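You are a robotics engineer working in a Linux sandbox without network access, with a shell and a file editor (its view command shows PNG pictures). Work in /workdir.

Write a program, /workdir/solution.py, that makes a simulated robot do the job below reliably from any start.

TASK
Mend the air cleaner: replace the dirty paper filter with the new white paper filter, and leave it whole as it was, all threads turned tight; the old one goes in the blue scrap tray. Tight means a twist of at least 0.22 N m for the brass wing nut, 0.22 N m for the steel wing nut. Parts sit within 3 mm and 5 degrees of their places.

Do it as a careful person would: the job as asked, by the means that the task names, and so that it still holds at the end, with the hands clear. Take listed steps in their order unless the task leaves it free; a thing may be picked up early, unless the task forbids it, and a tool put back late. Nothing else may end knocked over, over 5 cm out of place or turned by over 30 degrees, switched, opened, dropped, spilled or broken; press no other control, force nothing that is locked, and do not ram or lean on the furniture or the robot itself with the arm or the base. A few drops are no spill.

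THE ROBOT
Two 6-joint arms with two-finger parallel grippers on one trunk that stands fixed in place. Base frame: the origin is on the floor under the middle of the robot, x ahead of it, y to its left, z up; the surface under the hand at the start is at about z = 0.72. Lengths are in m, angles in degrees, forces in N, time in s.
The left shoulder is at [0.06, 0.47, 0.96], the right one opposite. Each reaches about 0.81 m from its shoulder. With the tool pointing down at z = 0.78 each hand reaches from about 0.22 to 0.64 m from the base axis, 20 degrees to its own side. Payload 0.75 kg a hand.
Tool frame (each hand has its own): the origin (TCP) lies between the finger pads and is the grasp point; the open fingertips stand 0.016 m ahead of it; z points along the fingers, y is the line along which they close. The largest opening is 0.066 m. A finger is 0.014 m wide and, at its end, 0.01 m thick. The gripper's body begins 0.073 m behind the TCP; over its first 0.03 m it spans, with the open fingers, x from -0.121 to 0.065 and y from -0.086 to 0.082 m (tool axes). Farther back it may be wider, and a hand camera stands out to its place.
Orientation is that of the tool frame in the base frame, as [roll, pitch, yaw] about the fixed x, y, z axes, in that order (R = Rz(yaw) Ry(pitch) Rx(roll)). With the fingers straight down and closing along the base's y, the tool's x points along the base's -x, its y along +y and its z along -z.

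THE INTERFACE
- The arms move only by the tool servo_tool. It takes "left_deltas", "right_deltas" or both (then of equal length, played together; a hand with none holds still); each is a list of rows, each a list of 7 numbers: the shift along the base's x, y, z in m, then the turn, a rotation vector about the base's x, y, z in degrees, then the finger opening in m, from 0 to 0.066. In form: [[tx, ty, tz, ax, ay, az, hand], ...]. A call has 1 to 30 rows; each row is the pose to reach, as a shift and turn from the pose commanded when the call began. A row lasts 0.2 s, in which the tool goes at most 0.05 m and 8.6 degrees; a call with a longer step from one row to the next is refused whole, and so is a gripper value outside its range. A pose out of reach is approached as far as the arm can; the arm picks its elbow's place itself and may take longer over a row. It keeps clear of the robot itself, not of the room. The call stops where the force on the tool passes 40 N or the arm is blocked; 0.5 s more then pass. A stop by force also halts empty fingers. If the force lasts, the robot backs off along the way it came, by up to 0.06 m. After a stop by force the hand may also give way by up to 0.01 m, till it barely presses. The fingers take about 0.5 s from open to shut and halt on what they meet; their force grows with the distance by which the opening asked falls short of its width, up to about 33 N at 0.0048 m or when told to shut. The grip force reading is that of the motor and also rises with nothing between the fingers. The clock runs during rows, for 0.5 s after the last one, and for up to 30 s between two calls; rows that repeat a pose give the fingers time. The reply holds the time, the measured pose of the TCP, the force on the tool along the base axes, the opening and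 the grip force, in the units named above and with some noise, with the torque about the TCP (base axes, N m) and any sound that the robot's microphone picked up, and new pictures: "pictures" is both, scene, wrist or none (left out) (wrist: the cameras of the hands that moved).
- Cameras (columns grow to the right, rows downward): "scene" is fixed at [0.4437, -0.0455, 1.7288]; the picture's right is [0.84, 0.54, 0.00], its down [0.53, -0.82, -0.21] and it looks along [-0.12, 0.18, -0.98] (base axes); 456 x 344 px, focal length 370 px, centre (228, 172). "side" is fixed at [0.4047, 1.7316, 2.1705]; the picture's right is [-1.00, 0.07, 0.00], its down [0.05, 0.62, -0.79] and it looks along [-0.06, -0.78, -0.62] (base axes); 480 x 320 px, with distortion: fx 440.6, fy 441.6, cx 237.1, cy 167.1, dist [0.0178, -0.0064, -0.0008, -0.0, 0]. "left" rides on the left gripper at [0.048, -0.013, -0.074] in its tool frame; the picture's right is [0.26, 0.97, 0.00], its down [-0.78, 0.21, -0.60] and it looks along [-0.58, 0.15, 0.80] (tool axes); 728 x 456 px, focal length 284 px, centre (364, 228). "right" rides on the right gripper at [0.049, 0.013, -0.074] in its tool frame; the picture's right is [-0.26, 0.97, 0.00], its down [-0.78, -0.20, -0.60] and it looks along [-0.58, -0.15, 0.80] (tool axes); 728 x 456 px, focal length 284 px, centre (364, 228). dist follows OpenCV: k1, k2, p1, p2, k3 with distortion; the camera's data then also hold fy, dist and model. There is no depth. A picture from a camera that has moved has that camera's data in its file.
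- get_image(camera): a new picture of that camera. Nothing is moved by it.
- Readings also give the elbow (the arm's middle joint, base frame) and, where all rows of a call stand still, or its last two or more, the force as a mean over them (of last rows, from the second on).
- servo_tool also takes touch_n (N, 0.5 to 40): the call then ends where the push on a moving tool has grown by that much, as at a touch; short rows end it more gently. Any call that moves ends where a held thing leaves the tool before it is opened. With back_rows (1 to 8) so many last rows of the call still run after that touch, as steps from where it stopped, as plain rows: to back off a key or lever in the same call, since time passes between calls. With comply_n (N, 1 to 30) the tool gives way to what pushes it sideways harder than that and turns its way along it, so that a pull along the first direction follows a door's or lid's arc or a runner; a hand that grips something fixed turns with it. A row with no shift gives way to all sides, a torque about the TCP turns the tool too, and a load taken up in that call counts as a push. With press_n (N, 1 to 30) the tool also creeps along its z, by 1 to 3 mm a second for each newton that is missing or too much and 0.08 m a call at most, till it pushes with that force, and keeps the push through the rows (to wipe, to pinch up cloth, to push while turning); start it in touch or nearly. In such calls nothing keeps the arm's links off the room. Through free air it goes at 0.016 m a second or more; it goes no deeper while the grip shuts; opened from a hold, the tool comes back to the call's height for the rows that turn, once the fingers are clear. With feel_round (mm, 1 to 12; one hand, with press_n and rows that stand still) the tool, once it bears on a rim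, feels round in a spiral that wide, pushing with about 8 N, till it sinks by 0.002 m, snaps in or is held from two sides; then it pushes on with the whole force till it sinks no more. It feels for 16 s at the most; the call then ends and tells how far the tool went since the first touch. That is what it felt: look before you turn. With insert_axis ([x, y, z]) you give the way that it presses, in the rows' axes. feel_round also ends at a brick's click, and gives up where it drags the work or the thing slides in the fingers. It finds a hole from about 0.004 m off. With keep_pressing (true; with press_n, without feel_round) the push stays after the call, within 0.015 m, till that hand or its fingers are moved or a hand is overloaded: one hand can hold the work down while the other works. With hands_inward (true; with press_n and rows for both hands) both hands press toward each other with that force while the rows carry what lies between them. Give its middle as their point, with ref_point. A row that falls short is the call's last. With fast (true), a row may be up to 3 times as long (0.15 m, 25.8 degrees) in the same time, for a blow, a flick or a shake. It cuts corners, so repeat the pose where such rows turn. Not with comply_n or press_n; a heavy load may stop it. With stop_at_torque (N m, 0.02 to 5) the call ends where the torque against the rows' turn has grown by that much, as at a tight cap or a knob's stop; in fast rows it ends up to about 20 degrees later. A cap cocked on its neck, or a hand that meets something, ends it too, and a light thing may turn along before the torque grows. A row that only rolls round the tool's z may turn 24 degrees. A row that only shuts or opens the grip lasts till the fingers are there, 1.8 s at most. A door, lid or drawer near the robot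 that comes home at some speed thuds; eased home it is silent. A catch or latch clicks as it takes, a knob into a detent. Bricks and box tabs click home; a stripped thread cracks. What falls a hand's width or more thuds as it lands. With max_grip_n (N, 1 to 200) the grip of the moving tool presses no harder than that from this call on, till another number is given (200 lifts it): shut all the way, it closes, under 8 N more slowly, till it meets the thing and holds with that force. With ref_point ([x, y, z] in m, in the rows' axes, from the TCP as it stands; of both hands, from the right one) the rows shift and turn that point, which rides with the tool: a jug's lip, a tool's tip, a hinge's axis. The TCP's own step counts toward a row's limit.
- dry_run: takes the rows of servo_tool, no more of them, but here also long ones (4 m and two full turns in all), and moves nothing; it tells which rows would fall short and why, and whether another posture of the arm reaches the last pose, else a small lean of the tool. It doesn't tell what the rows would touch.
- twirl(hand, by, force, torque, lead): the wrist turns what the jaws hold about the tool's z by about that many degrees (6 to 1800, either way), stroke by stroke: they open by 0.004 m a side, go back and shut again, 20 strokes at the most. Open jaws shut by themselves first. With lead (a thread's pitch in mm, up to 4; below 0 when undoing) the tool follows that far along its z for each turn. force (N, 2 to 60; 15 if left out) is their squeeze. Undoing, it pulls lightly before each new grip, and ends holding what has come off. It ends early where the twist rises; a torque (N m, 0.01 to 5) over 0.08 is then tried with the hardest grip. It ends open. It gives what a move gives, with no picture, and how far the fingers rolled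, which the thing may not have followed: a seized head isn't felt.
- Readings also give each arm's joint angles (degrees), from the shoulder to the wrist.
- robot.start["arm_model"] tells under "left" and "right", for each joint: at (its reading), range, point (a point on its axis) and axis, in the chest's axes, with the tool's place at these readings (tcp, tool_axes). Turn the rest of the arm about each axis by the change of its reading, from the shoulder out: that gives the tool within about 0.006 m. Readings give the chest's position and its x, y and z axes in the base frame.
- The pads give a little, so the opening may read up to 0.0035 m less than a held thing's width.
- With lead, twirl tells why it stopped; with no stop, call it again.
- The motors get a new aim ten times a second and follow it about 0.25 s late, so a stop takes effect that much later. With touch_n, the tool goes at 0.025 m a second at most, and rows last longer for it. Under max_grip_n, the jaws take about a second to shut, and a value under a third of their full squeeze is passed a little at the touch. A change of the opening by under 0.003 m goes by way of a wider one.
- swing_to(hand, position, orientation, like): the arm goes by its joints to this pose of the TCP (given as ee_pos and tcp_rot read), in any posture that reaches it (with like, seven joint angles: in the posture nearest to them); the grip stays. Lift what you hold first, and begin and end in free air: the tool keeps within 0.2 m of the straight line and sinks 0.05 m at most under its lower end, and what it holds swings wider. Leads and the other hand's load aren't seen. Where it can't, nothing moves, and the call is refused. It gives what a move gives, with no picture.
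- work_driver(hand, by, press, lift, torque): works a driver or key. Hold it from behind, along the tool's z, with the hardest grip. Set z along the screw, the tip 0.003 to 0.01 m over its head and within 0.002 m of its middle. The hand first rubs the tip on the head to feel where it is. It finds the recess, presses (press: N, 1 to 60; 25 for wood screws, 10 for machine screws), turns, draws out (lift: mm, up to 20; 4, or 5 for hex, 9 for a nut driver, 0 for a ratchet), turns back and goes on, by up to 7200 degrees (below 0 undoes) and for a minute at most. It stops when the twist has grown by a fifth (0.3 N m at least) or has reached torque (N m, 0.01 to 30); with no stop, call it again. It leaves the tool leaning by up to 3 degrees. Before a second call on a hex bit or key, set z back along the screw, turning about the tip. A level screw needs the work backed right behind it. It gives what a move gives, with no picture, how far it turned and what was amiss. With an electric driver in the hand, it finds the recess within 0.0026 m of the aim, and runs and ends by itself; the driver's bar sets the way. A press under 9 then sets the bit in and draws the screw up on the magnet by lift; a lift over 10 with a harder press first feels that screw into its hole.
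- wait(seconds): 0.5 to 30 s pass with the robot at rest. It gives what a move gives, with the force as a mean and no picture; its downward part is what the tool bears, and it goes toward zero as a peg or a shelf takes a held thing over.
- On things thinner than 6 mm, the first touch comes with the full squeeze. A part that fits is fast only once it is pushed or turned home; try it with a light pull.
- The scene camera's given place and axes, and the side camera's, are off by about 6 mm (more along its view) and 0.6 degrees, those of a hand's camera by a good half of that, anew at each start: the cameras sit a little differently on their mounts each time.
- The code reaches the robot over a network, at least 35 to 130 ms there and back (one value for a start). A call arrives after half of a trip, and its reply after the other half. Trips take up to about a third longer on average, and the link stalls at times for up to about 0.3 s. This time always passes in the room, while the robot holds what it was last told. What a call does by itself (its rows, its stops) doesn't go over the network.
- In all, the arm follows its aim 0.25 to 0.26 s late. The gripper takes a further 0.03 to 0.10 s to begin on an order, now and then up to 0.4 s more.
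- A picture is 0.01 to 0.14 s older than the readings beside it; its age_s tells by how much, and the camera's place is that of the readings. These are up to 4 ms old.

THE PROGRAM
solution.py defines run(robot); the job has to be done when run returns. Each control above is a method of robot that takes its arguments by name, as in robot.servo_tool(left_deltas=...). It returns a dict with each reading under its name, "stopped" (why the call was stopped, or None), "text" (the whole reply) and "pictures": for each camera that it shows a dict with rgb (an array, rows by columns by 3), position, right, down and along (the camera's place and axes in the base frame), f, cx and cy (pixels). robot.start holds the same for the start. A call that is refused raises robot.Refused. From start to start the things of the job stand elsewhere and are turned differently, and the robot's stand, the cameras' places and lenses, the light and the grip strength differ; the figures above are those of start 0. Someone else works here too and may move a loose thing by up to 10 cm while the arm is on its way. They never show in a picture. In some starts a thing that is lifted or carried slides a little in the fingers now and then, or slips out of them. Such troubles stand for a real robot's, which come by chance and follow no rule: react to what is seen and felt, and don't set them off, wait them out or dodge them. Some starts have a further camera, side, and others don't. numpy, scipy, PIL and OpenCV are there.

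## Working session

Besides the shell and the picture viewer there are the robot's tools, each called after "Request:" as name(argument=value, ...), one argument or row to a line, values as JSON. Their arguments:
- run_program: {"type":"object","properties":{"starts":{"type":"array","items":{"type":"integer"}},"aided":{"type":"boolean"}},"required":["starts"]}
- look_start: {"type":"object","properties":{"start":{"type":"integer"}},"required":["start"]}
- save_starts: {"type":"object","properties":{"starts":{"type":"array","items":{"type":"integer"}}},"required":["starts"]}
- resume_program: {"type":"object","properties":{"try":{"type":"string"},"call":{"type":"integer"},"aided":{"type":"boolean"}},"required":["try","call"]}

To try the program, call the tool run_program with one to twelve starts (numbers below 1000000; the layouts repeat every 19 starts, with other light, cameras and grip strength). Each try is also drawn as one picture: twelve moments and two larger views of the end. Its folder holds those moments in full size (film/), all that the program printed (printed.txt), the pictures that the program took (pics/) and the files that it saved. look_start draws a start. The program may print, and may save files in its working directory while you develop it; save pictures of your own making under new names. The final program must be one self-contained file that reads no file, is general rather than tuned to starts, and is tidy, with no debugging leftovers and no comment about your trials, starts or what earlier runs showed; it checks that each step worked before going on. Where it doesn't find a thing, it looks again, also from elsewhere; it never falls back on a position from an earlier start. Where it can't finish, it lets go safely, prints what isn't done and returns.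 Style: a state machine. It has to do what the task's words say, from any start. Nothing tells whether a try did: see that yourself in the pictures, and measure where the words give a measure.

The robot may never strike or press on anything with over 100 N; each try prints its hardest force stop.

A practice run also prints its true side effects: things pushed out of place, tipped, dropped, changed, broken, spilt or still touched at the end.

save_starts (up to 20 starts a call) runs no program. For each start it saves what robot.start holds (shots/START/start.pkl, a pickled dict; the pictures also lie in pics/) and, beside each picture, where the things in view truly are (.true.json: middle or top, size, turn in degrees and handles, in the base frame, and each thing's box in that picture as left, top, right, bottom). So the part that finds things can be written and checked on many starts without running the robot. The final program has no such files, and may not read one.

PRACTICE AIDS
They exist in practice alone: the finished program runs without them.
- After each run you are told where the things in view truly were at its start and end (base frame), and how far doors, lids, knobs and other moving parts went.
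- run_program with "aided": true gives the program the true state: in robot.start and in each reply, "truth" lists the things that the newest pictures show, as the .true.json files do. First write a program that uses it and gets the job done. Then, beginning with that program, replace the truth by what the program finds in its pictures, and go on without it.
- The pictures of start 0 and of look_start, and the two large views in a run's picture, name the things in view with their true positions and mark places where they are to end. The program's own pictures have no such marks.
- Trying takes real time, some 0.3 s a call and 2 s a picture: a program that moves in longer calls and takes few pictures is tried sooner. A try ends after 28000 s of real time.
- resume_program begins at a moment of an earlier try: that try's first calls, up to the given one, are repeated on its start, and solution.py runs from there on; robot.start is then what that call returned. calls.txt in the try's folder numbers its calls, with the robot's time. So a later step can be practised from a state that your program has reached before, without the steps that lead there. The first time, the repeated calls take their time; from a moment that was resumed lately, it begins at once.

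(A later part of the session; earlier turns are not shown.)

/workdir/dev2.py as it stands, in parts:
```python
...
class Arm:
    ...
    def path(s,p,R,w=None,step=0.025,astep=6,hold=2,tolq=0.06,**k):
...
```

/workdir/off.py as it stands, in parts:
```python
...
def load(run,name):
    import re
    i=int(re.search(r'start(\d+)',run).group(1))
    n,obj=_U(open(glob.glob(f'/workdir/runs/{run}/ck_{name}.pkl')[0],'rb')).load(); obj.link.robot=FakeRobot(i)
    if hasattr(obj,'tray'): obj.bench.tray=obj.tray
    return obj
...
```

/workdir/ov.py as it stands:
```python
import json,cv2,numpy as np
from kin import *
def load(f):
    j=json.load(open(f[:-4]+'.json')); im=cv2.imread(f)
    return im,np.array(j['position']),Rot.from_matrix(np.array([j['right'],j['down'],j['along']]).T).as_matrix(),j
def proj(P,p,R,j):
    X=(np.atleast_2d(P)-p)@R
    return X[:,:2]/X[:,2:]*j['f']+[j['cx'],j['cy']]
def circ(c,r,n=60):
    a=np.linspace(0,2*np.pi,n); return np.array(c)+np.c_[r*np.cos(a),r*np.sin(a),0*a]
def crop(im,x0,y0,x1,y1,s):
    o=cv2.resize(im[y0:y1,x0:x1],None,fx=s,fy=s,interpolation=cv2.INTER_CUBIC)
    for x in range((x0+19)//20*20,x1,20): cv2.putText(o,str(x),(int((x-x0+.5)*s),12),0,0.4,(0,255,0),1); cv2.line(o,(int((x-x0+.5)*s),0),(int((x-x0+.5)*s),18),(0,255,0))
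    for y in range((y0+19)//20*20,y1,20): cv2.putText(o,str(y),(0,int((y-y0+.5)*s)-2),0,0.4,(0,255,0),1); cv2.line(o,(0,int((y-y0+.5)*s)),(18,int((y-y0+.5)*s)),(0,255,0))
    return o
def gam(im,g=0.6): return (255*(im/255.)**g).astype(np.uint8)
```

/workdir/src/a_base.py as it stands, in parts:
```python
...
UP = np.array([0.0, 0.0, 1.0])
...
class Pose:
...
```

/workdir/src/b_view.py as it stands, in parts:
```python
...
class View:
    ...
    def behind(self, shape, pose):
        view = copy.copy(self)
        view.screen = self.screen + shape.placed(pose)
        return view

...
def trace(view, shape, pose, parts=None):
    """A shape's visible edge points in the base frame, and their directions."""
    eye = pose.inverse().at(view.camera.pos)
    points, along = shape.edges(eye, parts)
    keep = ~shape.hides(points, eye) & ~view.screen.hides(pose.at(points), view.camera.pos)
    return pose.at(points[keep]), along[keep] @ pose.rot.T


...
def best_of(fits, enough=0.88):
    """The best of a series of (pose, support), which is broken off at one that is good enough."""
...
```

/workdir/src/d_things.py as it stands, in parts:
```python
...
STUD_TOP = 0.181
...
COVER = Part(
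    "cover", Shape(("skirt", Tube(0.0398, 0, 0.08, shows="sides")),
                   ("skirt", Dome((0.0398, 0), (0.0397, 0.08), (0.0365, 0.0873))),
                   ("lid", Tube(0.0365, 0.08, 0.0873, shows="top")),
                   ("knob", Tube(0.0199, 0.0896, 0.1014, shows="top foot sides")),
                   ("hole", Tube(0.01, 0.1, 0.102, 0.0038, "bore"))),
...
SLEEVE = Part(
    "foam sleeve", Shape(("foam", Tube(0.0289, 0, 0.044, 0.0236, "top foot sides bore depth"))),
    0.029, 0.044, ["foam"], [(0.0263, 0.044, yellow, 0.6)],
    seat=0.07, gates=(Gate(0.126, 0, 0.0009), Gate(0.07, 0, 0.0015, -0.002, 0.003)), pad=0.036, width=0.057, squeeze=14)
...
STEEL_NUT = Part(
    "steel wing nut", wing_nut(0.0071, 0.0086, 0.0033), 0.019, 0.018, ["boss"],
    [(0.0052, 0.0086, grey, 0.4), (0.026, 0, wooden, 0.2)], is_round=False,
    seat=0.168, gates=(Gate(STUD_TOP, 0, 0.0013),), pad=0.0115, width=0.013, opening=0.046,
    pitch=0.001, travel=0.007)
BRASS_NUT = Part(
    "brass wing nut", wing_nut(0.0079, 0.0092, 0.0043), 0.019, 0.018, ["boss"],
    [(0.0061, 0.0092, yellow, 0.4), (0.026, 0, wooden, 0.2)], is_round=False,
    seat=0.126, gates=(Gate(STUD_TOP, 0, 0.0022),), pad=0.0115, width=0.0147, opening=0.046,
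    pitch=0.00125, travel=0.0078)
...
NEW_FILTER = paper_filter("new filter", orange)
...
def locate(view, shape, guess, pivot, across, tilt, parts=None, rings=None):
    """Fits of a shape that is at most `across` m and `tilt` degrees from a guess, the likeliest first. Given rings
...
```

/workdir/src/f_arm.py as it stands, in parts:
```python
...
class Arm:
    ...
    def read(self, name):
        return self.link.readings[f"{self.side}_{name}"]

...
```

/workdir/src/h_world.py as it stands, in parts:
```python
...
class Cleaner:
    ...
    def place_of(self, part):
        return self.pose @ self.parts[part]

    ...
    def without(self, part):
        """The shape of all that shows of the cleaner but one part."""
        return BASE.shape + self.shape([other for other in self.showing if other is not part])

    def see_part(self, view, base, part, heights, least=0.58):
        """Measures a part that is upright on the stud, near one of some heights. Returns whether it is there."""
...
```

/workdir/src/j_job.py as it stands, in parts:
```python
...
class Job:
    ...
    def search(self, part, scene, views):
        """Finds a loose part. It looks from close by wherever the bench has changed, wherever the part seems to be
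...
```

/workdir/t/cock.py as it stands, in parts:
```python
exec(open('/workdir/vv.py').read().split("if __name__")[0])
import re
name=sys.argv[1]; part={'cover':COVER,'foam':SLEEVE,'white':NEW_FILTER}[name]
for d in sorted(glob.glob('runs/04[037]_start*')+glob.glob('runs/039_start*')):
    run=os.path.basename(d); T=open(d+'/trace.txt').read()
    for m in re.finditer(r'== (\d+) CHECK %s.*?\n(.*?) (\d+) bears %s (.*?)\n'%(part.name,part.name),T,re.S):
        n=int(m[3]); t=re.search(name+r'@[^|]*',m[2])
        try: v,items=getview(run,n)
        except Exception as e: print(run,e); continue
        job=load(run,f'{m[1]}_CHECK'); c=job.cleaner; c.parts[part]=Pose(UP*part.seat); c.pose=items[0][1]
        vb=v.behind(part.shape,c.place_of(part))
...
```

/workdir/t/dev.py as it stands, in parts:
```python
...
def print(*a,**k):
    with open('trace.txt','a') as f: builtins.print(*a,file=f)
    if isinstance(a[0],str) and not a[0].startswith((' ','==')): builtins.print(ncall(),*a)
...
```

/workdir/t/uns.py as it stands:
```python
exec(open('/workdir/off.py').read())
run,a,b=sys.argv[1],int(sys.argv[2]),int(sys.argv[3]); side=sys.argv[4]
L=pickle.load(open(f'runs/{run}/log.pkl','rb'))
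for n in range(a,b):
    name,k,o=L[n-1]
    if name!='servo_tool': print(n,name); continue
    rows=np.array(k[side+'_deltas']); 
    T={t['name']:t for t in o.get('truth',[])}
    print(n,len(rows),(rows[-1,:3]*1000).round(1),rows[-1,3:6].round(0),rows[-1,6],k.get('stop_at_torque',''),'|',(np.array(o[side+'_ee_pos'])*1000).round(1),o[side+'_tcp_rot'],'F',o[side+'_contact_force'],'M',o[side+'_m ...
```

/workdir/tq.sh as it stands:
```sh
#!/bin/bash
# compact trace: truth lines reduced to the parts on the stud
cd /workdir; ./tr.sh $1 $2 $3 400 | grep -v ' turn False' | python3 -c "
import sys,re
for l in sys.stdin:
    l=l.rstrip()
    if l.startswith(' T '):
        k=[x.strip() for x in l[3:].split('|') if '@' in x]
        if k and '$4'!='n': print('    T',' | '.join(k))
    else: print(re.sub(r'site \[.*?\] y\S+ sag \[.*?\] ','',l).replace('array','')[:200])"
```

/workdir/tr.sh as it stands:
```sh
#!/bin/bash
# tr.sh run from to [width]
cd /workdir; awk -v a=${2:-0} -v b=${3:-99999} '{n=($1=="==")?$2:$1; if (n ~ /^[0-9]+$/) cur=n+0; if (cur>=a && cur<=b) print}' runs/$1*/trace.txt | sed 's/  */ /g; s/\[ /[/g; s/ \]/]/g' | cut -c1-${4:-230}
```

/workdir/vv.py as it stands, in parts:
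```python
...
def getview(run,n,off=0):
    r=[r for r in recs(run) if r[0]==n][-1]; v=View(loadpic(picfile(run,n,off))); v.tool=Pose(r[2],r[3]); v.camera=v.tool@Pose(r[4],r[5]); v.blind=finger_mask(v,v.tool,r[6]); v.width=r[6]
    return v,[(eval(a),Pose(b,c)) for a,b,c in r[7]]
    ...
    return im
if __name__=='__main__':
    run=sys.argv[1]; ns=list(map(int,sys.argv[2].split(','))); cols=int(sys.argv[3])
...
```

```bash
cd /workdir; python3 t/cock.py foam | cut -c5-140 > tmp/f1.txt & cd /workdir; python3 t/cock.py white | cut -c5-140 > tmp/f2.txt; wait; cat tmp/f1.txt; echo; cat tmp/f2.txt
```

```text
start57 798 True [0.1 2.3 1.1] 0.9 f0.96 base 0.85 0.85 | part 0.96 pos [ 0.   1.7 -0.4] tilt 1.4 | foam@[3 0] z70 t0 
start58 541 True [ 1.8 -0.4  0.6] 0.94 f base 0.89 0.89 | part 0.96 pos [-0.3 -1.1  0.9] tilt 3.0 | foam@[ 0 -3] z70 t0 
start63 539 True [-0.3  0.9 -0.6] 0.93 f base 0.84 0.87 | part 0.96 pos [-0.4  0.7 -0.4] tilt 1.1 | foam@[1 1] z70 t0 
start66 542 True [-1.5  0.8  1.1] 0.88 f base 0.88 0.89 | part 0.98 pos [-1.4  1.   0.1] tilt 0.7 | foam@[2 1] z70 t0 
start71 736 True [-1.7  1.2 -0.2] 0.95 f base 0.94 0.94 | part 0.99 pos [ 0.4  0.5 -0.1] tilt 2.5 | foam@[1 2] z70 t0 
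start72 522 True [0.  2.9 0.3] 0.9 f0.93 base 0.90 0.90 | part 0.96 pos [-1.4  0.   0.9] tilt 3.0 | foam@[3 0] z70 t0 
start72 622 True [-0.9  2.2  0.6] 0.91 f base 0.90 0.89 | part 0.96 pos [-0.9  0.8 -0.5] tilt 1.9 | foam@[3 1] z70 t0 
start74 644 True [-0.2  0.2  0.4] 0.96 f base 0.93 0.93 | part 0.95 pos [ 0.  -0.1 -0.5] tilt 1.0 | foam@[0 0] z70 t0 
start79 533 True [ 0.4  0.1 -0. ] 0.95 f base 0.95 0.95 | part 0.98 pos [ 0.3  0.1 -0.4] tilt 0.4 | foam@[ 0 -1] z70 t0 
start83 587 True [ 0.7  1.2 -0.1] 0.94 f base 0.90 0.90 | part 0.97 pos [-0.2 -0.5 -0. ] tilt 2.2 | foam@[ 2 -1] z70 t0 
start84 522 True [1.7 0.2 0.2] 0.93 f0.9 base 0.96 0.96 | part 0.97 pos [ 0.2 -0.9 -0.3] tilt 2.1 | foam@[ 0 -2] z70 t0 
start87 566 True [-0.   0.6 -0.4] 0.95 f base 0.95 0.95 | part 0.99 pos [-0.4  0.1 -0.8] tilt 1.1 | foam@[0 0] z70 t0 
start89 705 True [0.8 0.3 0.7] 0.92 f0.9 base 0.94 0.94 | part 0.96 pos [-1.4 -0.1 -0.2] tilt 2.7 | foam@[ 1 -1] z70 t0 
start90 542 True [ 0.9  1.5 -0.2] 0.94 f base 0.94 0.94 | part 0.93 pos [ 1.2  1.2 -0.6] tilt 0.8 | foam@[ 1 -1] z70 t0 
start92 602 True [0.9 1.2 0. ] 0.91 f0.9 base 0.93 0.93 | part 0.97 pos [-0.2 -0.2 -0.1] tilt 1.9 | foam@[ 1 -1] z70 t0 
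start94 583 True [-0.9 -0.5 -0.3] 0.95 f base 0.94 0.94 | part 0.99 pos [-0.8 -0.2 -0.5] tilt 0.3 | foam@[0 1] z70 t0 
start139 512 True [-0.1 -0.1  0.4] 0.97 f base 0.91 0.91 | part 0.97 pos [-0.2  0.1 -0.1] tilt 0.0 | foam@[1 1] z70 t0 
start142 547 True [ 0.6  0.1 -0.1] 0.95 f base 0.95 0.95 | part 0.98 pos [ 0.4  0.  -0.3] tilt 0.5 | foam@[ 0 -1] z70 t0 
start146 574 True [-0.6  0.6  0.4] 0.92 f base 0.89 0.90 | part 0.96 pos [-0.4 -1.  -0.6] tilt 2.3 | foam@[0 1] z70 t0 
start147 691 True [ 1.6 -1.   0.6] 0.96 f base 0.95 0.95 | part 0.97 pos [ 1.2 -0.8  0. ] tilt 0.4 | foam@[-1 -1] z70 t0 
start150 565 True [ 1.  -0.8 -0.1] 0.95 f base 0.95 0.96 | part 0.98 pos [ 0.9 -0.8 -0.3] tilt 0.1 | foam@[-1 -1] z70 t0 
start39 521 True [ 0.4 -0.6 -0.2] 0.86 f base 0.85 0.85 | part 0.96 pos [ 0.3 -0.5  0. ] tilt 0.3 | foam@[-1  0] z70 t0 
start72 540 True [ 0.4  2.3 -0.5] 0.96 f base 0.95 0.95 | part 0.99 pos [-0.8 -0.1 -0.2] tilt 2.8 | foam@[2 0] z70 t0 
start87 564 True [0.8 0.  0.3] 0.96 f0.9 base 0.96 0.96 | part 0.99 pos [ 0.2 -0.4  0.1] tilt 1.3 | foam@[ 1 -2] z70 t0 
start147 773 True [-0.1  0.9 -0.2] 0.96 f base 0.94 0.94 | part 0.99 pos [ 0.9 -0.4 -0.7] tilt 2.2 | foam@[1 1] z70 t0 
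start152 598 True [ 1.3  0.6 -0.2] 0.94 f base 0.94 0.94 | part 0.96 pos [-0.1 -0.7 -0.4] tilt 2.2 | foam@[ 1 -1] z70 t0 
start153 578 True [ 0.9 -0.5 -0.2] 0.93 f base 0.91 0.91 | part 0.96 pos [ 0.7 -0.4 -0.2] tilt 0.3 | foam@[-1 -1] z70 t0 
start157 620 True [2.1 2.1 0.4] 0.86 f0.9 base 0.84 0.85 | part 0.97 pos [-0.1 -0.8  0.9] tilt 3.3 | foam@[ 2 -2] z70 t0 
start157 720 True [ 2.6 -0.2  0.5] 0.88 f base 0.79 0.81 | part 0.93 pos [ 1.6 -1.2  0.7] tilt 2.4 | foam@[ 1 -3] z70 t0 
start160 554 True [-0.3  1.   0.1] 0.92 f base 0.94 0.94 | part 0.94 pos [ 0.1  1.3 -0.4] tilt 0.3 | foam@[1 0] z70 t0 
start165 617 True [ 0.4 -0.6 -0.6] 0.86 f base 0.90 0.90 | part 0.97 pos [ 0.2 -1.  -1.8] tilt 1.3 | foam@[ 0 -1] z70 t0 
start166 624 True [-1.4  1.1 -0.5] 0.91 f base 0.81 0.82 | part 0.99 pos [ 0.  -0.  -0.9] tilt 2.3 | foam@[1 2] z70 t0 
start53 622 True [ 1.   1.3 -0.4] 0.9 f0 base 0.93 0.93 | part 0.97 pos [-0.6 -0.2 -0.4] tilt 2.4 | foam@[ 2 -1] z70 t0 
start58 582 True [ 1.1  1.7 -0.1] 0.93 f base 0.95 0.96 | part 0.96 pos [-0.1  0.   0.1] tilt 1.8 | foam@[ 2 -1] z70 t0 
start71 659 True [ 0.6 -0.  -0.1] 0.94 f base 0.95 0.95 | part 1.00 pos [ 0.8 -0.8 -0.3] tilt 0.9 | foam@[ 1 -1] z70 t0 

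start57 434 False  n0.57!                base 0.95 0.95 | part 0.80 pos [-4.2 -1.1  5.1] tilt 4.1 | white@[-1  2] z71 t4 
start57 520 True [-2.6 -0.5  2.1]        base 0.66 0.94 | part 0.55 pos [ 4.8 -0.3  3.3] tilt 1.6 | white@[-2  4] z70 t9 
start57 611 True [ 1.   0.6 -1. ] 0.95 n base 0.95 0.95 | part 0.95 pos [ 0.9  0.6 -1.3] tilt 0.4 | white@[ 0 -1] z66 t0 
start58 397 True [ 0.7  0.4 -1.2] 0.84 n base 0.83 0.84 | part 0.99 pos [ 0.7  0.6 -1.7] tilt 0.2 | white@[ 0 -1] z66 t0 
start63 393 True [-0.1 -0.4 -0.4] 0.98 n base 0.98 0.98 | part 0.96 pos [-0.  -0.4 -0.8] tilt 0.3 | white@[0 0] z66 t0 
start66 381 True [-0.2 -0.7  1.2] 0.91 n base 0.91 0.95 | part 0.88 pos [-0.1 -0.3 -1.2] tilt 0.7 | white@[0 0] z66 t0 
start71 453 True [-2.6 -5.   9.8] n0.66  base 0.88 0.88 | part 0.74 pos [-1.  -4.6  6.1] tilt 3.2 | white@[-3  1] z70 t5 
start71 530 True [-0.8  0.8 -0.7] 0.97 n base 0.97 0.97 | part 0.95 pos [-0.8  0.9 -1. ] tilt 0.3 | white@[1 1] z66 t0 
start72 374 True [-0.2  0.7 -0.8] 0.97 n base 0.97 0.98 | part 0.95 pos [-0.1  0.8 -1.4] tilt 0.6 | white@[0 0] z66 t0 
start74 398 True [-13.1  -2.6  11.1]     base 0.72 0.96 | part 0.65 pos [3.1 4.9 3.7] tilt 2.0 | white@[0 5] z69 t9 
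start74 492 True [ 0.7  0.6 -0.8] 0.98 n base 0.98 0.98 | part 0.93 pos [ 0.7  0.6 -1.1] tilt 0.4 | white@[ 1 -1] z66 t0 
start79 372 True [ 0.4  0.6 -0.7] 0.98 n base 0.98 0.98 | part 0.96 pos [ 0.4  0.6 -0.9] tilt 0.3 | white@[ 1 -1] z66 t0 
start83 382 True [ 0.1 -0.3 -0.5] 0.95 n base 0.96 0.95 | part 0.90 pos [ 0.1 -0.2 -0.9] tilt 0.3 | white@[0 0] z66 t0 
start84 369 True [ 0.3 -0.7 -0.7] 0.98 n base 0.97 0.98 | part 1.00 pos [ 0.4 -0.6 -1. ] tilt 0.2 | white@[0 0] z66 t0 
start87 403 True [ 0.6  0.8 -0.8] 0.98 n base 0.98 0.98 | part 0.93 pos [ 0.7  0.8 -1. ] tilt 0.2 | white@[0 0] z66 t0 
start89 527 True [-1.  -0.2 -0.4] 0.96 n base 0.96 0.96 | part 0.96 pos [-1.  -0.2 -0.7] tilt 0.4 | white@[-1  0] z66 t0 
start90 383 True [ 0.7  0.2 -0.5] 0.93 n base 0.94 0.94 | part 0.92 pos [ 0.7  0.2 -0.9] tilt 0.4 | white@[ 0 -1] z66 t0 
start92 432 True [ 0.8 -0.4 -0.9] 0.99 n base 0.98 0.97 | part 0.93 pos [ 0.9 -0.4 -1.3] tilt 0.4 | white@[-1  0] z66 t0 
start94 432 True [-0.2  0.2 -0.9] 0.95 n base 0.94 0.94 | part 0.96 pos [-0.1  0.3 -1.5] tilt 0.4 | white@[0 0] z66 t0 
start139 369 True [-0.3 -0.2 -0.4] 0.95 n base 0.95 0.95 | part 0.93 pos [-0.3 -0.1 -0.9] tilt 0.5 | white@[0 0] z66 t0 
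start142 381 True [-0.   0.7 -0.7] 0.96 n base 0.96 0.96 | part 0.92 pos [ 0.   0.8 -1.2] tilt 0.5 | white@[1 0] z66 t0 
start146 433 True [-0.3 -0.5 -0.3] 0.98 n base 0.97 0.98 | part 0.96 pos [-0.3 -0.5 -0.6] tilt 0.3 | white@[0 0] z66 t0 
start147 484 True [ 0.7  0.6 -0.9] 0.88 n base 0.88 0.88 | part 0.86 pos [ 0.8  0.7 -1.2] tilt 0.2 | white@[ 1 -1] z66 t0 
start150 406 True [-0.3 -0.5 -0.7] 0.95 n base 0.95 0.95 | part 0.93 pos [-0.4 -0.5 -1. ] tilt 0.4 | white@[0 0] z66 t0 
start39 355 True [ 0.2 -0.9 -0.5] 0.86 n base 0.86 0.87 | part 0.93 pos [ 0.6 -0.4 -0.1] tilt 1.4 | white@[ 0 -1] z66 t0 
start72 389 True [-0.4 -0.2 -0.8] 0.96 n base 0.96 0.95 | part 0.94 pos [-0.3 -0.1 -1.2] tilt 0.5 | white@[0 0] z66 t0 
start87 406 True [ 0.4  0.3 -0.7] 0.97 n base 0.97 0.97 | part 0.97 pos [ 0.4  0.4 -1.2] tilt 0.5 | white@[0 0] z66 t0 
start147 399 True [ 0.6  0.1 -0.5] 0.91 n base 0.89 0.89 | part 0.90 pos [ 0.6  0.1 -0.8] tilt 0.4 | white@[ 1 -1] z66 t0 
start152 389 True [-0.1 -0.2 -0.6] 0.96 n base 0.96 0.96 | part 0.96 pos [-0.1 -0.1 -1. ] tilt 0.4 | white@[0 0] z66 t0 
start153 377 True [-0.1  0.3 -0.7] 0.96 n base 0.96 0.96 | part 0.89 pos [-0.   0.4 -1. ] tilt 0.2 | white@[1 0] z66 t0 
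start157 391 True [ 0.5 -0.6 -0.7] 0.95 n base 0.95 0.95 | part 0.94 pos [ 0.6 -0.4 -1.3] tilt 0.5 | white@[-1 -1] z66 t0 
start160 375 True [ 0.1 -0.6 -0.7] 0.97 n base 0.97 0.97 | part 0.96 pos [ 0.2 -0.4 -0. ] tilt 1.4 | white@[0 0] z66 t0 
start165 402 True [-1.2 -0.4  0.8] 0.93 n base 0.93 0.93 | part 0.90 pos [-0.4 -0.6 -0. ] tilt 1.1 | white@[-1  0] z66 t0 
start166 410 True [-0.4 -0.5 -0.7] 0.96 n base 0.96 0.96 | part 0.94 pos [-0.4 -0.4 -1. ] tilt 0.4 | white@[0 1] z66 t0 
start53 444 True [-0.  -0.2 -0.6] 0.96 n base 0.96 0.96 | part 0.93 pos [-0.  -0.2 -1.1] tilt 0.7 | white@[0 0] z66 t0 
start58 359 True [ 0.5 -0.1 -1. ] 0.95 n base 0.95 0.95 | part 0.91 pos [ 0.5 -0.  -1.2] tilt 0.2 | white@[ 0 -1] z66 t0 
start71 452 True [-0.1 -0.9  0.9] 0.86 n base 0.86 0.91 | part 0.94 pos [ 0.  -0.7 -1.7] tilt 0.8 | white@[0 0] z66 t0 
```

```bash
cd /workdir; cat > t/slv.py <<'E'
import glob,re,sys,pickle
for d in sorted(glob.glob('runs/0[34]*_start*')):
    if int(d[5:8])<39: continue
    try: T=open(d+'/trace.txt').read()
    except: continue
    for m in re.finditer(r'== (\d+) PUT_ON foam.*?\n(.*?)(== \d+ CHECK.*?\n(.*?))?== \d+ (CHOOSE|RECOVER)',T,re.S):
        pl=re.findall(r'plan (\w+) lean (\S+) take .*? leave (\S+)',T[:m.start()])[-1]
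        dips=re.findall(r'(\d+) dip F \[(.*?)\] h (\S+) at \[\s*(\S+)\s+(\S+)',m[2]); ins=re.findall(r'new f\[\s*(\S+)\s+(\S+).*?HELD \[\s*(\S+)\s+(\S+)\s+(\S+?)\s*\] tilt \[(.*?)\].*?\n\s+T (.*?)\n',m[2])
        ck=m[4] or ''
        b=re.search(r'bears foam sleeve True (\[.*?\])',ck); t=re.search(r'foam@[^|]*',ck); t0=re.search(r'foam@[^|]*',ins[-1][6])
        print(d[5:],*pl,'| filt',*ins[-1][:2],'held',*ins[-1][2:5],'tilt',re.sub(r'\s+',' ',ins[-1][5]),t0 and t0[0],'| dip',*dips[-1],'|',b and re.sub(r'\s+',' ',b[1]),t and t[0])
E
python3 t/slv.py | sed 's/_start/_/'
```

```text
039_57 left 20 104 | filt 0.8 0.7 held 1.8 -1.1 128.1 tilt -0.3 0.2 foam@[ 0 -1] z128 t0  | dip 783 -1.2, 2.1, 3.0 116.5 -0.4 0.2 | [0.1 2.3 1.1] foam@[3 0] z70 t0 
039_58 left 20 98 | filt 0.9 0.2 held 1.4 0.5 132.3 tilt -0.1 -0.3 foam@[ 1 -2] z132 t0  | dip 525 -2.1, 1.3, 3.6 118.1 -0.9 -0.8 | [ 1.8 -0.4 0.6] foam@[ 0 -3] z70 t0 
039_63 right 20 -155 | filt -0.7 0.4 held -0.3 0.4 129. tilt -0.1 0.4 foam@[1 1] z129 t0  | dip 523 -1.3, -1.4, 3.8 117.6 0.2 -0.9 | [-0.3 0.9 -0.6] foam@[1 1] z70 t0 
039_66 left 20 112 | filt -0.1 0.1 held -1.9 -0.6 129.5 tilt 1.7 0.3 foam@[0 1] z128 t1  | dip 526 -4.3, 3.8, 1.8 117.1 -1.2 -0.9 | [-1.5 0.8 1.1] foam@[2 1] z70 t0 
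039_71 right 20 -158 | filt -0.5 0.7 held -1.3 1.1 130.9 tilt -1. 0.9 foam@[1 2] z130 t1  | dip 675 -2.6, -2.9, 3.2 115.9 2.1 -2.3 | None None
039_71 right 20 -158 | filt -0.3 0.8 held -0.8 0.8 130.7 tilt  0.1 -0.1 foam@[0 1] z130 t0  | dip 719 -4.2, -4.4, 1.9 117.7 0.6 -0.9 | [-1.7 1.2 -0.2] foam@[1 2] z70 t0 
039_72 left 20 112 | filt -0.1 0.9 held 0.7 0.1 130.9 tilt 0.2 0.3 foam@[ 1 -1] z131 t0  | dip 506 -1.7, 1.8, 2.8 118.8 0.1 -0.3 | [0. 2.9 0.3] foam@[3 0] z70 t0 
039_72 left 20 112 | filt -0.3 0.7 held -0.7 0. 130.6 tilt 0.8 0.3 foam@[0 0] z129 t1  | dip 606 -5.6, 3.4, 1.9 119.7 -1.7 -0.4 | [-0.9 2.2 0.6] foam@[3 1] z70 t0 
039_74 right 20 -152 | filt 0.7 0.2 held -0.7 -0.8 130.1 tilt 0.3 0.1 foam@[-1  0] z130 t0  | dip 628 -0.3, 0.7, 3.7 119.2 2.3 0.5 | [-0.2 0.2 0.4] foam@[0 0] z70 t0 
040_79 left 20 98 | filt 0.5 0.4 held 1. -0.7 73.6 tilt -0.2 0.3 foam@[-1 -1] z74 t0  | dip 527 -5.2, 7.0, 5.4 69.6 1.2 0. | [ 0.4 0.1 -0. ] foam@[ 0 -1] z70 t0 
040_83 left 20 100 | filt 1. -0.1 held 2.4 -1. 75.7 tilt -0.7 0.3 foam@[-1 -2] z76 t1  | dip 581 -6.0, 8.2, 3.6 69.5 2. 1.2 | [ 0.7 1.2 -0.1] foam@[ 2 -1] z70 t0 
040_84 left 20 98 | filt 0.7 -0.2 held 0.3 0.2 75.1 tilt -0.1 -0.2 foam@[0 0] z75 t0  | dip 516 -5.3, 8.0, 4.3 69.8 2.6 0.8 | [1.7 0.2 0.2] foam@[ 0 -2] z70 t0 
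040_87 left 20 100 | filt 0.2 0.3 held 1.7 0.2 75.1 tilt -0.2 0.  foam@[ 0 -1] z76 t0  | dip 560 3.0, -2.0, 8.8 69.6 0.5 1.1 | [-0. 0.6 -0.4] foam@[0 0] z70 t0 
040_89 left 35 99 | filt -0.4 0.6 held -1.4 1.1 73.6 tilt  0.3 -0.  foam@[0 1] z74 t1  | dip 699 -0.1, 1.7, 4.3 71.7 1.8 0.2 | [0.8 0.3 0.7] foam@[ 1 -1] z70 t0 
040_90 right 28 -158 | filt 0.6 0.7 held 0.7 1.7 73.6 tilt -0.2 0.2 foam@[1 0] z73 t1  | dip 536 -1.9, -3.7, 7.8 70.0 0.8 1.6 | [ 0.9 1.5 -0.2] foam@[ 1 -1] z70 t0 
040_92 left 20 100 | filt 0.8 0.3 held -1. -0. 73.6 tilt 0.7 0.6 foam@[0 1] z74 t1  | dip 596 -7.1, 8.1, 5.4 69.6 1.2 1.2 | [0.9 1.2 0. ] foam@[ 1 -1] z70 t0 
040_94 left 28 99 | filt -0.6 0.5 held -0.5 0.5 71.2 tilt -0.3 -0.  foam@[1 1] z71 t1  | dip 577 -6.7, 8.8, 4.8 69.6 -1.1 -0.3 | [-0.9 -0.5 -0.3] foam@[0 1] z70 t0 Traceback (most recent call last):
  File "/workdir/t/slv.py", line 10, in <module>
    b=re.search(r'bears foam sleeve True (\[.*?\])',ck); t=re.search(r'foam@[^|]*',ck); t0=re.search(r'foam@[^|]*',ins[-1][6])
                                                                                                                   ~~~^^^^
IndexError: list index out of range
```

```bash
cd /workdir; sed -i 's/        ck=m\[4\] or/        if not ins or not dips: continue\n        ck=m[4] or/' t/slv.py; python3 t/slv.py | sed 's/_start/_/' | tail -21; ./tq.sh 047_start157 595 622; python3 t/uns.py 047_start157 612 620 left; python3 t/uns.py 047_start157 612 620 right 2>&1 | tail -9
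```

```text
040_92 left 20 100 | filt 0.8 0.3 held -1. -0. 73.6 tilt 0.7 0.6 foam@[0 1] z74 t1  | dip 596 -7.1, 8.1, 5.4 69.6 1.2 1.2 | [0.9 1.2 0. ] foam@[ 1 -1] z70 t0 
040_94 left 28 99 | filt -0.6 0.5 held -0.5 0.5 71.2 tilt -0.3 -0.  foam@[1 1] z71 t1  | dip 577 -6.7, 8.8, 4.8 69.6 -1.1 -0.3 | [-0.9 -0.5 -0.3] foam@[0 1] z70 t0 
043_139 right 20 -155 | filt -0.7 0.3 held 0.1 0.8 73.7 tilt -0. -0.1 foam@[1 0] z74 t0  | dip 506 -2.5, -4.4, 6.6 69.9 -0.4 0.3 | [-0.1 -0.1 0.4] foam@[1 1] z70 t0 
043_142 left 20 112 | filt 0.4 0.9 held 2. 1.5 74.3 tilt -0.1 0.  foam@[ 1 -2] z75 t0  | dip 541 0.6, 0.2, 9.5 69.6 0.4 1. | [ 0.6 0.1 -0.1] foam@[ 0 -1] z70 t0 
043_146 right 20 -158 | filt -0.4 0.3 held -0.5 -0.5 73.3 tilt 0.1 0.4 foam@[-1  0] z73 t1  | dip 568 -4.7, -2.5, 4.9 70.4 -0.2 1.3 | [-0.6 0.6 0.4] foam@[0 1] z70 t0 
043_147 right 20 -158 | filt 0.3 0.4 held 0.9 -0. 72.6 tilt  0.2 -0.2 foam@[ 0 -1] z73 t0  | dip 685 -7.9, -9.0, 3.9 70.0 0.3 -0.8 | [ 1.6 -1. 0.6] foam@[-1 -1] z70 t0 
043_150 right 20 -152 | filt 0.2 -0.8 held -0.5 -2.2 73. tilt  0.2 -0.5 foam@[-3  0] z73 t0  | dip 559 -5.8, -8.2, 4.7 70.1 0.7 0.2 | [ 1. -0.8 -0.1] foam@[-1 -1] z70 t0 
043_39 left 20 78 | filt 0.8 -0.1 held 2.4 -0.7 73.2 tilt -0.6 0.1 foam@[-1 -2] z73 t0  | dip 515 -1.5, 3.6, 7.6 70.2 0.6 -0.3 | [ 0.4 -0.6 -0.2] foam@[-1  0] z70 t0 
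043_72 left 20 112 | filt -0.2 0.8 held 1.5 2.7 76.3 tilt -0.1 -0.4 foam@[ 2 -1] z77 t0  | dip 534 -5.7, 4.4, 6.0 70.1 -0.3 1.6 | [ 0.4 2.3 -0.5] foam@[2 0] z70 t0 
043_87 left 20 101 | filt 0.6 0.5 held 0.4 1.8 77.3 tilt -0.1 -0.2 foam@[2 0] z78 t0  | dip 558 -3.7, 3.9, 4.3 69.6 1.7 0.2 | [0.8 0. 0.3] foam@[ 1 -2] z70 t0 
047_147 right 28 -158 | filt -0.1 -0.1 held -1.1 -0.7 76. tilt -0.4 0.4 foam@[0 1] z76 t1  | dip 767 -5.2, -7.9, 4.2 69.9 -0.5 0. | [-0.1 0.9 -0.2] foam@[1 1] z70 t0 
047_152 left 20 104 | filt -0. -0.1 held -0.5 -0.3 73.3 tilt 0.3 0.3 foam@[0 1] z74 t0  | dip 592 1.3, -0.5, 7.4 69.6 1.5 0.6 | [ 1.3 0.6 -0.2] foam@[ 1 -1] z70 t0 
047_153 left 20 78 | filt 0.5 0.3 held 0.7 -0.4 74.6 tilt 0.1 0.1 foam@[-1  0] z75 t0  | dip 572 -5.2, 6.1, 5.2 70.1 0.3 -0.1 | [ 0.9 -0.5 -0.2] foam@[-1 -1] z70 t0 
047_157 left 20 107 | filt 0.7 0.1 held 1.8 -0.7 74.9 tilt -0.1 0.2 foam@[ 0 -2] z74 t0  | dip 614 -3.1, 3.7, 9.7 70.7 1.8 2. | [2.1 2.1 0.4] foam@[ 2 -2] z70 t0 
047_157 left 20 107 | filt 0.8 0.2 held 1.6 -0.3 74.4 tilt -0.3 0.3 foam@[ 0 -2] z75 t0  | dip 714 -3.4, 3.6, 5.7 70.0 2.4 0.4 | [ 2.6 -0.2 0.5] foam@[ 1 -3] z70 t0 
047_160 left 20 98 | filt 0.8 0.1 held 1.9 1.6 74. tilt -0.6 0.  foam@[ 1 -1] z74 t0  | dip 548 -3.4, 4.9, 7.6 69.7 0.9 0. | [-0.3 1. 0.1] foam@[1 0] z70 t0 
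047_165 right 20 -158 | filt -0.3 -0.7 held -0.2 -0.1 77.5 tilt -0.5 -0.5 foam@[-1  0] z78 t1  | dip 611 -4.3, -5.2, 3.8 70.0 0.4 0.2 | [ 0.4 -0.6 -0.6] foam@[ 0 -1] z70 t0 
047_166 right 20 -158 | filt -0.9 0.6 held -1.2 0.4 72.1 tilt 0.2 0.6 foam@[1 1] z72 t0  | dip 618 -8.5, -9.4, 2.7 69.3 -1.3 1.1 | [-1.4 1.1 -0.5] foam@[1 2] z70 t0 
047_53 left 20 112 | filt -0.1 0.8 held -0.4 2.6 74. tilt -0.2 -0.4 foam@[3 1] z74 t0  | dip 616 -5.1, 3.9, 5.5 69.6 1. 0.9 | [ 1. 1.3 -0.4] foam@[ 2 -1] z70 t0 
047_58 left 20 78 | filt 0.7 0.2 held 0.9 2. 75.4 tilt -0.5 -0.4 foam@[2 0] z76 t1  | dip 576 -8.4, 8.0, 5.9 69.8 1.9 1.7 | [ 1.1 1.7 -0.1] foam@[ 2 -1] z70 t0 
047_71 right 20 -158 | filt -0.2 -0.5 held -0.9 -1.2 72.3 tilt  0.2 -0.3 foam@[-1  0] z72 t1  | dip 653 -7.7, -8.5, 3.7 69.5 0.7 0.2 | [ 0.6 -0. -0.1] foam@[ 1 -1] z70 t0 
 595 inspect ok new f[0.7 0.5 67.1] brass[0.2 0.3 126.9] HELD [2.1 1.8 136.1] tilt [-0.1 0.] hold [-11.4 -0.3 40.3] H0.9/1 0.9 0.92 0.92 n0.89! b0.74
    T brass@[0 0] z126 t0 y81.0 | foam@[2 -2] z136 t0 | white@[0 -1] z66 t0
 597 inspect ok new f[0.7 0.5 67.1] brass[0.4 0.5 129.3] HELD [2.2 2.5 134.2] tilt [0.1 -0.] hold [-11.4 -0.4 40.4] H0.89/1 0.9 0.89 0.89 n0.91! b0.75
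    T brass@[0 0] z126 t0 y81.0 | foam@[2 -2] z132 t0 | white@[0 -1] z66 t0
 600 trim 3 rounds left [6.3 0.2 0.3]
 601 dip F [-3.2, 4.6, 1.5] h 116.5 at [-0.9 -0.9 116.5]
 607 slide True off [0.8 -1.2 1.9] F [0.9, -2.3, 4.0] h 79.9
 608 inspect ok new f[0.7 0.3 66.9] brass[0.1 0.3 127.9] HELD [2.3 1.4 78.3] tilt [-0.2 -0.5] hold [-11.3 -0.4 40.9] H0.95/1 0.78 0.66 0.56 0.8 0.8 n0.9 b0.73
    T brass@[0 0] z126 t0 y81.0 | foam@[1 -2] z77 t0 | white@[0 -1] z66 t0
 610 inspect ok new f[0.7 0.1 66.7] brass[0. 0.1 127.8] HELD [1.8 -0.7 74.9] tilt [-0.1 0.2] hold [-11.3 -0.2 41.] H0.92/1 0.76 0.73 0.75 0.77 0.77 n0.89 b0.76
    T brass@[0 0] z126 t0 y81.0 | foam@[0 -2] z74 t0 | white@[0 -1] z66 t0
 613 trim 3 rounds left [4.8 0.4 0.3]
 614 dip F [-3.1, 3.7, 9.7] h 70.7 at [1.8 2. 70.7]
 616 grip (0.066,) w 0.0659 f 0.0
== 617 CHECK foam sleeve sim 1042 real 1763
 620 inspect ok new f[1.3 0.8 65.4] brass[0.7 0.7 126.1] foam [2.3 2.3 69.6] 0.84 0.88 0.88 n0.83 b0.81 f0.91
    T brass@[0 0] z126 t0 y81.0 | foam@[2 -2] z70 t0 | white@[0 -1] z66 t0
 620 bears foam sleeve True [2.1 2.1 0.4] 0.86 f0.93
CHECK: the foam sleeve is not on its seat
== 620 RECOVER foam sleeve sim 1049 real 1774
 622 grip (0.066,) w 0.0659 f 0.1
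612 2 [-0.1 -0.2  0. ] [-0.  0.  0.] 0.0  | [355.1 149.5 833.6] [-177.2, -19.2, -74.9] F [-5.9, 6.3, 2.2] M [-0.04, -0.02, 0.0] w 0.0564 J [ 18.7 113.8  30.2 137.9]  
613 2 [-0.1 -0.1  0. ] [-0.  0.  0.] 0.0  | [355.2 149.1 833.2] [-177.5, -19.3, -74.6] F [-9.6, 7.2, 2.2] M [-0.09, -0.24, -0.01] w 0.0564 J [ 18.9 113.7  30.3 137.9]  
614 4 [-1.8  1.7 -8.6] [ 1.  1. -0.] 0.0  | [355.5 149.  829.4] [-177.8, -19.3, -74.6] F [-3.1, 3.7, 9.7] M [0.09, 0.28, -0.15] w 0.0564 J [ 19.5 113.7  30.  137. ]  
615 1 [ 1.  -2.8 10.7] [-1. -1. -0.] 0.0  | [355.4 149.  829.4] [-177.9, -19.3, -74.5] F [-3.2, 2.1, -0.9] M [-0.11, -0.23, 0.03] w 0.0564 J [ 19.4 113.7  30.  136.9]  
616 2 [0. 0. 0.] [0. 0. 0.] 0.066  | [355.5 148.9 829.6] [-177.9, -19.3, -74.5] F [-2.3, 1.2, -2.0] M [-0.03, -0.13, -0.02] w 0.0659 J [ 19.4 113.7  30.  136.9]  
617 6 [ 1.  -1.3 44.9] [-1. -1.  0.] 0.066  | [356. 148. 866.] [-177.8, -19.3, -74.6] F [0.7, -0.1, -8.0] M [-0.16, -0.15, 0.02] w 0.0659 J [ 15.1 111.7  36.1 140. ]  
618 14 [-33.8  34.1  86.3] [ 17. -17. -67.] 0.066  | [327.9 177.3 958.7] [-168.8, -1.3, -144.8] F [7.1, -7.8, 0.1] M [-0.14, -0.14, 0.04] w 0.0659 J [  3.3 106.5  59.4  79.9]  
619 14 [-32.7  35.  -26.3] [ 16.  -5. -82.] 0.066  | [292.7 212.4 946.6] [177.4, 1.5, 132.5] F [0.5, -0.2, 4.5] M [0.15, 0.19, 0.02] w 0.0659 J [  0.9 111.2  66.6   3. ]  
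Traceback (most recent call last):
  File "/workdir/t/uns.py", line 7, in <module>
    rows=np.array(k[side+'_deltas']);
                  ~^^^^^^^^^^^^^^^^
KeyError: 'right_deltas'
```

```bash
cd /workdir; cat > t/cock2.py <<'E'
exec(open('/workdir/vv.py').read().split("if __name__")[0])
import re
for name in sys.argv[1:]:
  part={'cover':COVER,'foam':SLEEVE,'white':NEW_FILTER,'brass':BRASS_NUT,'steel':STEEL_NUT}[name]
  for d in sorted(glob.glob('runs/04[037]_start*')+glob.glob('runs/039_start*')):
    run=os.path.basename(d); T=open(d+'/trace.txt').read()
    for m in re.finditer(r'== (\d+) CHECK %s.*?\n(.*?) (\d+) bears %s (.*?)\n'%(part.name,part.name),T,re.S):
        n=int(m[3]); t=re.search(name+r'@[^|]*',m[2])
        try: v,items=getview(run,n)
        except Exception as e: print(run,e); continue
        job=load(run,f'{m[1]}_CHECK'); c=job.cleaner; c.parts[part]=Pose(UP*part.seat); c.pose=items[0][1]
        vb=v.behind(part.shape,c.place_of(part))
        b,s1=best_of(locate(vb,c.without(part),c.pose,UP*0.06,0.005,3),0.95)
        ok=c.see_part(v,b,part,np.arange(part.seat, STUD_TOP, 0.0012))
        print(run[:4]+run[9:],re.sub(r'\s+',' ',m[4])[:27].ljust(27),f'| base {s1:.2f}',ok,(c.parts[part].pos*1000-UP*part.seat*1000).round(1),'|',t and t[0],flush=True)
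E
python3 t/cock2.py cover brass > tmp/f1.txt & cd /workdir; python3 t/cock2.py white steel > tmp/f2.txt; wait; cat tmp/f1.txt tmp/f2.txt | awk '{print}' | python3 -c "
import sys,re,numpy as np
from collections import defaultdict
R=defaultdict(list)
for l in sys.stdin:
    m=re.match(r'(\S+) (\w+) (\[.*?\])?.*\| base (\S+) (\w+) (\[.*?\]) \| (\w+)?(.*)',l)
    if not m: print('??',l); continue
    new=np.array(m[6][1:-1].split(),float); old=np.array(m[3][1:-1].split(),float) if m[3] else None
    if old is None or abs(new[2])>1.0 or abs(old[2])>1.2 or np.hypot(*new[:2])>1.6 or m[5]!='True': print(l.rstrip())
    else: R[m[7]].append(np.r_[old,new])
for k,v in R.items(): v=np.array(v); print(k,len(v),v.mean(0).round(2),v.std(0).round(2))
"
```

```text
039_63 True [ 1. -0.1 2.8] 0.94 c0 | base 0.93 True [ 1.  -0.1  2.7] | cover@[1 0] z68 t2
040_87 True [-3.8 -2.3 2.5] 0.65 c | base 0.87 True [0.6 1.9 1.1] | cover@[0 2] z66 t3
040_90 True [ 1. -1.2 4.3] c0.8    | base 0.93 True [ 0.9 -1.1  4. ] | cover@[0 1] z67 t3
047_160 True [-1.4 -0.7 1.5] 0.66 c | base 0.94 True [-0.9 -0.6  2.7] | cover@[0 1] z67 t2
047_165 True [-0.6 0.5 1.2] 0.88 c0 | base 0.89 True [-0.6  0.5  1.2] | cover@[1 0] z66 t0
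043_39 True [-0.3 -0. 1. ] 0.88 b0 | base 0.88 True [-0.3 -0.4  1.1] | brass@[0 0] z126 t0 y73.0
039_57 False n0.57!                | base 0.95 False [0. 0. 0.] | white@[-1  2] z71 t4
039_57 True [-2.6 -0.5 2.1]        | base 0.94 False [0. 0. 0.] | white@[-2  4] z70 t9
039_58 True [ 0.7 0.4 -1.2] 0.84 n | base 0.84 True [ 0.7  0.5 -1.3] | white@[ 0 -1] z66 t0
039_71 True [-2.6 -5. 9.8] n0.66   | base 0.88 True [-2.5 -4.9  9.7] | white@[-3  1] z70 t5
039_74 True [-13.1 -2.6 11.1]      | base 0.96 True [1.4 2.5 5. ] | white@[0 5] z69 t9
039_74 True [-0.9 -0.6 -0.7] 0.9 s | base 0.88 True [-1.3 -1.2 -1. ] | steel@[0 0] z168 t0 y56.0
040_89 True [-0.4 -1.3 1.6] 0.89 s | base 0.83 False [0. 0. 0.] | steel@[0 0] z168 t0 y-11.0
043_139 True [ 0.8 -0.7 0.2] 0.94 s | base 0.84 True [ 1.5 -1.3  0.6] | steel@[0 0] z168 t0 y-171.0
043_146 True [-0.2 0.1 0.8] 0.93 s0 | base 0.89 True [-0.4 -0.8  1.3] | steel@[0 0] z168 t0 y168.0
043_39 True [-0.2 0.3 1.3] 0.94 s0 | base 0.93 True [-0.2 -0.2  0.7] | steel@[0 0] z168 t0 y67.0
047_157 True [ 0.1 -0.3 0.2] 0.92 s | base 0.90 True [-0.3 -0.8  1.1] | steel@[0 0] z168 t0 y-102.0
047_160 True [-1.4 1.2 0.8] 0.86 s0 | base 0.86 True [-1.4  1.4  0.9] | steel@[0 0] z170 t0 y136.0
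047_165 True [-0.6 0.1 3.3] 0.9 s0. | base 0.84 True [-0.6  0.   4. ] | steel@[0 0] z168 t0 y167.0
047_165 True [ 0.3 -0.8 1.1] 0.89 s | base 0.89 True [ 0.2 -0.8  1.3] | steel@[0 0] z168 t0 y167.0
047_58 True [-0.8 -0.7 0.1] 0.9 s0 | base 0.85 True [-1.6 -1.1  0. ] | steel@[0 0] z168 t0 y57.0
cover 30 [ 0.02 -0.17  0.37  0.03 -0.16  0.36] [0.49 0.45 0.35 0.47 0.47 0.38]
brass 32 [-0.08 -0.01 -0.12 -0.12 -0.02 -0.08] [0.15 0.08 0.36 0.16 0.15 0.38]
white 32 [ 0.06 -0.06 -0.52  0.07 -0.04 -0.65] [0.52 0.52 0.51 0.49 0.5  0.26]
steel 22 [-0.03 -0.08  0.15 -0.06 -0.43  0.03] [0.16 0.17 0.32 0.45 0.33 0.44]
```

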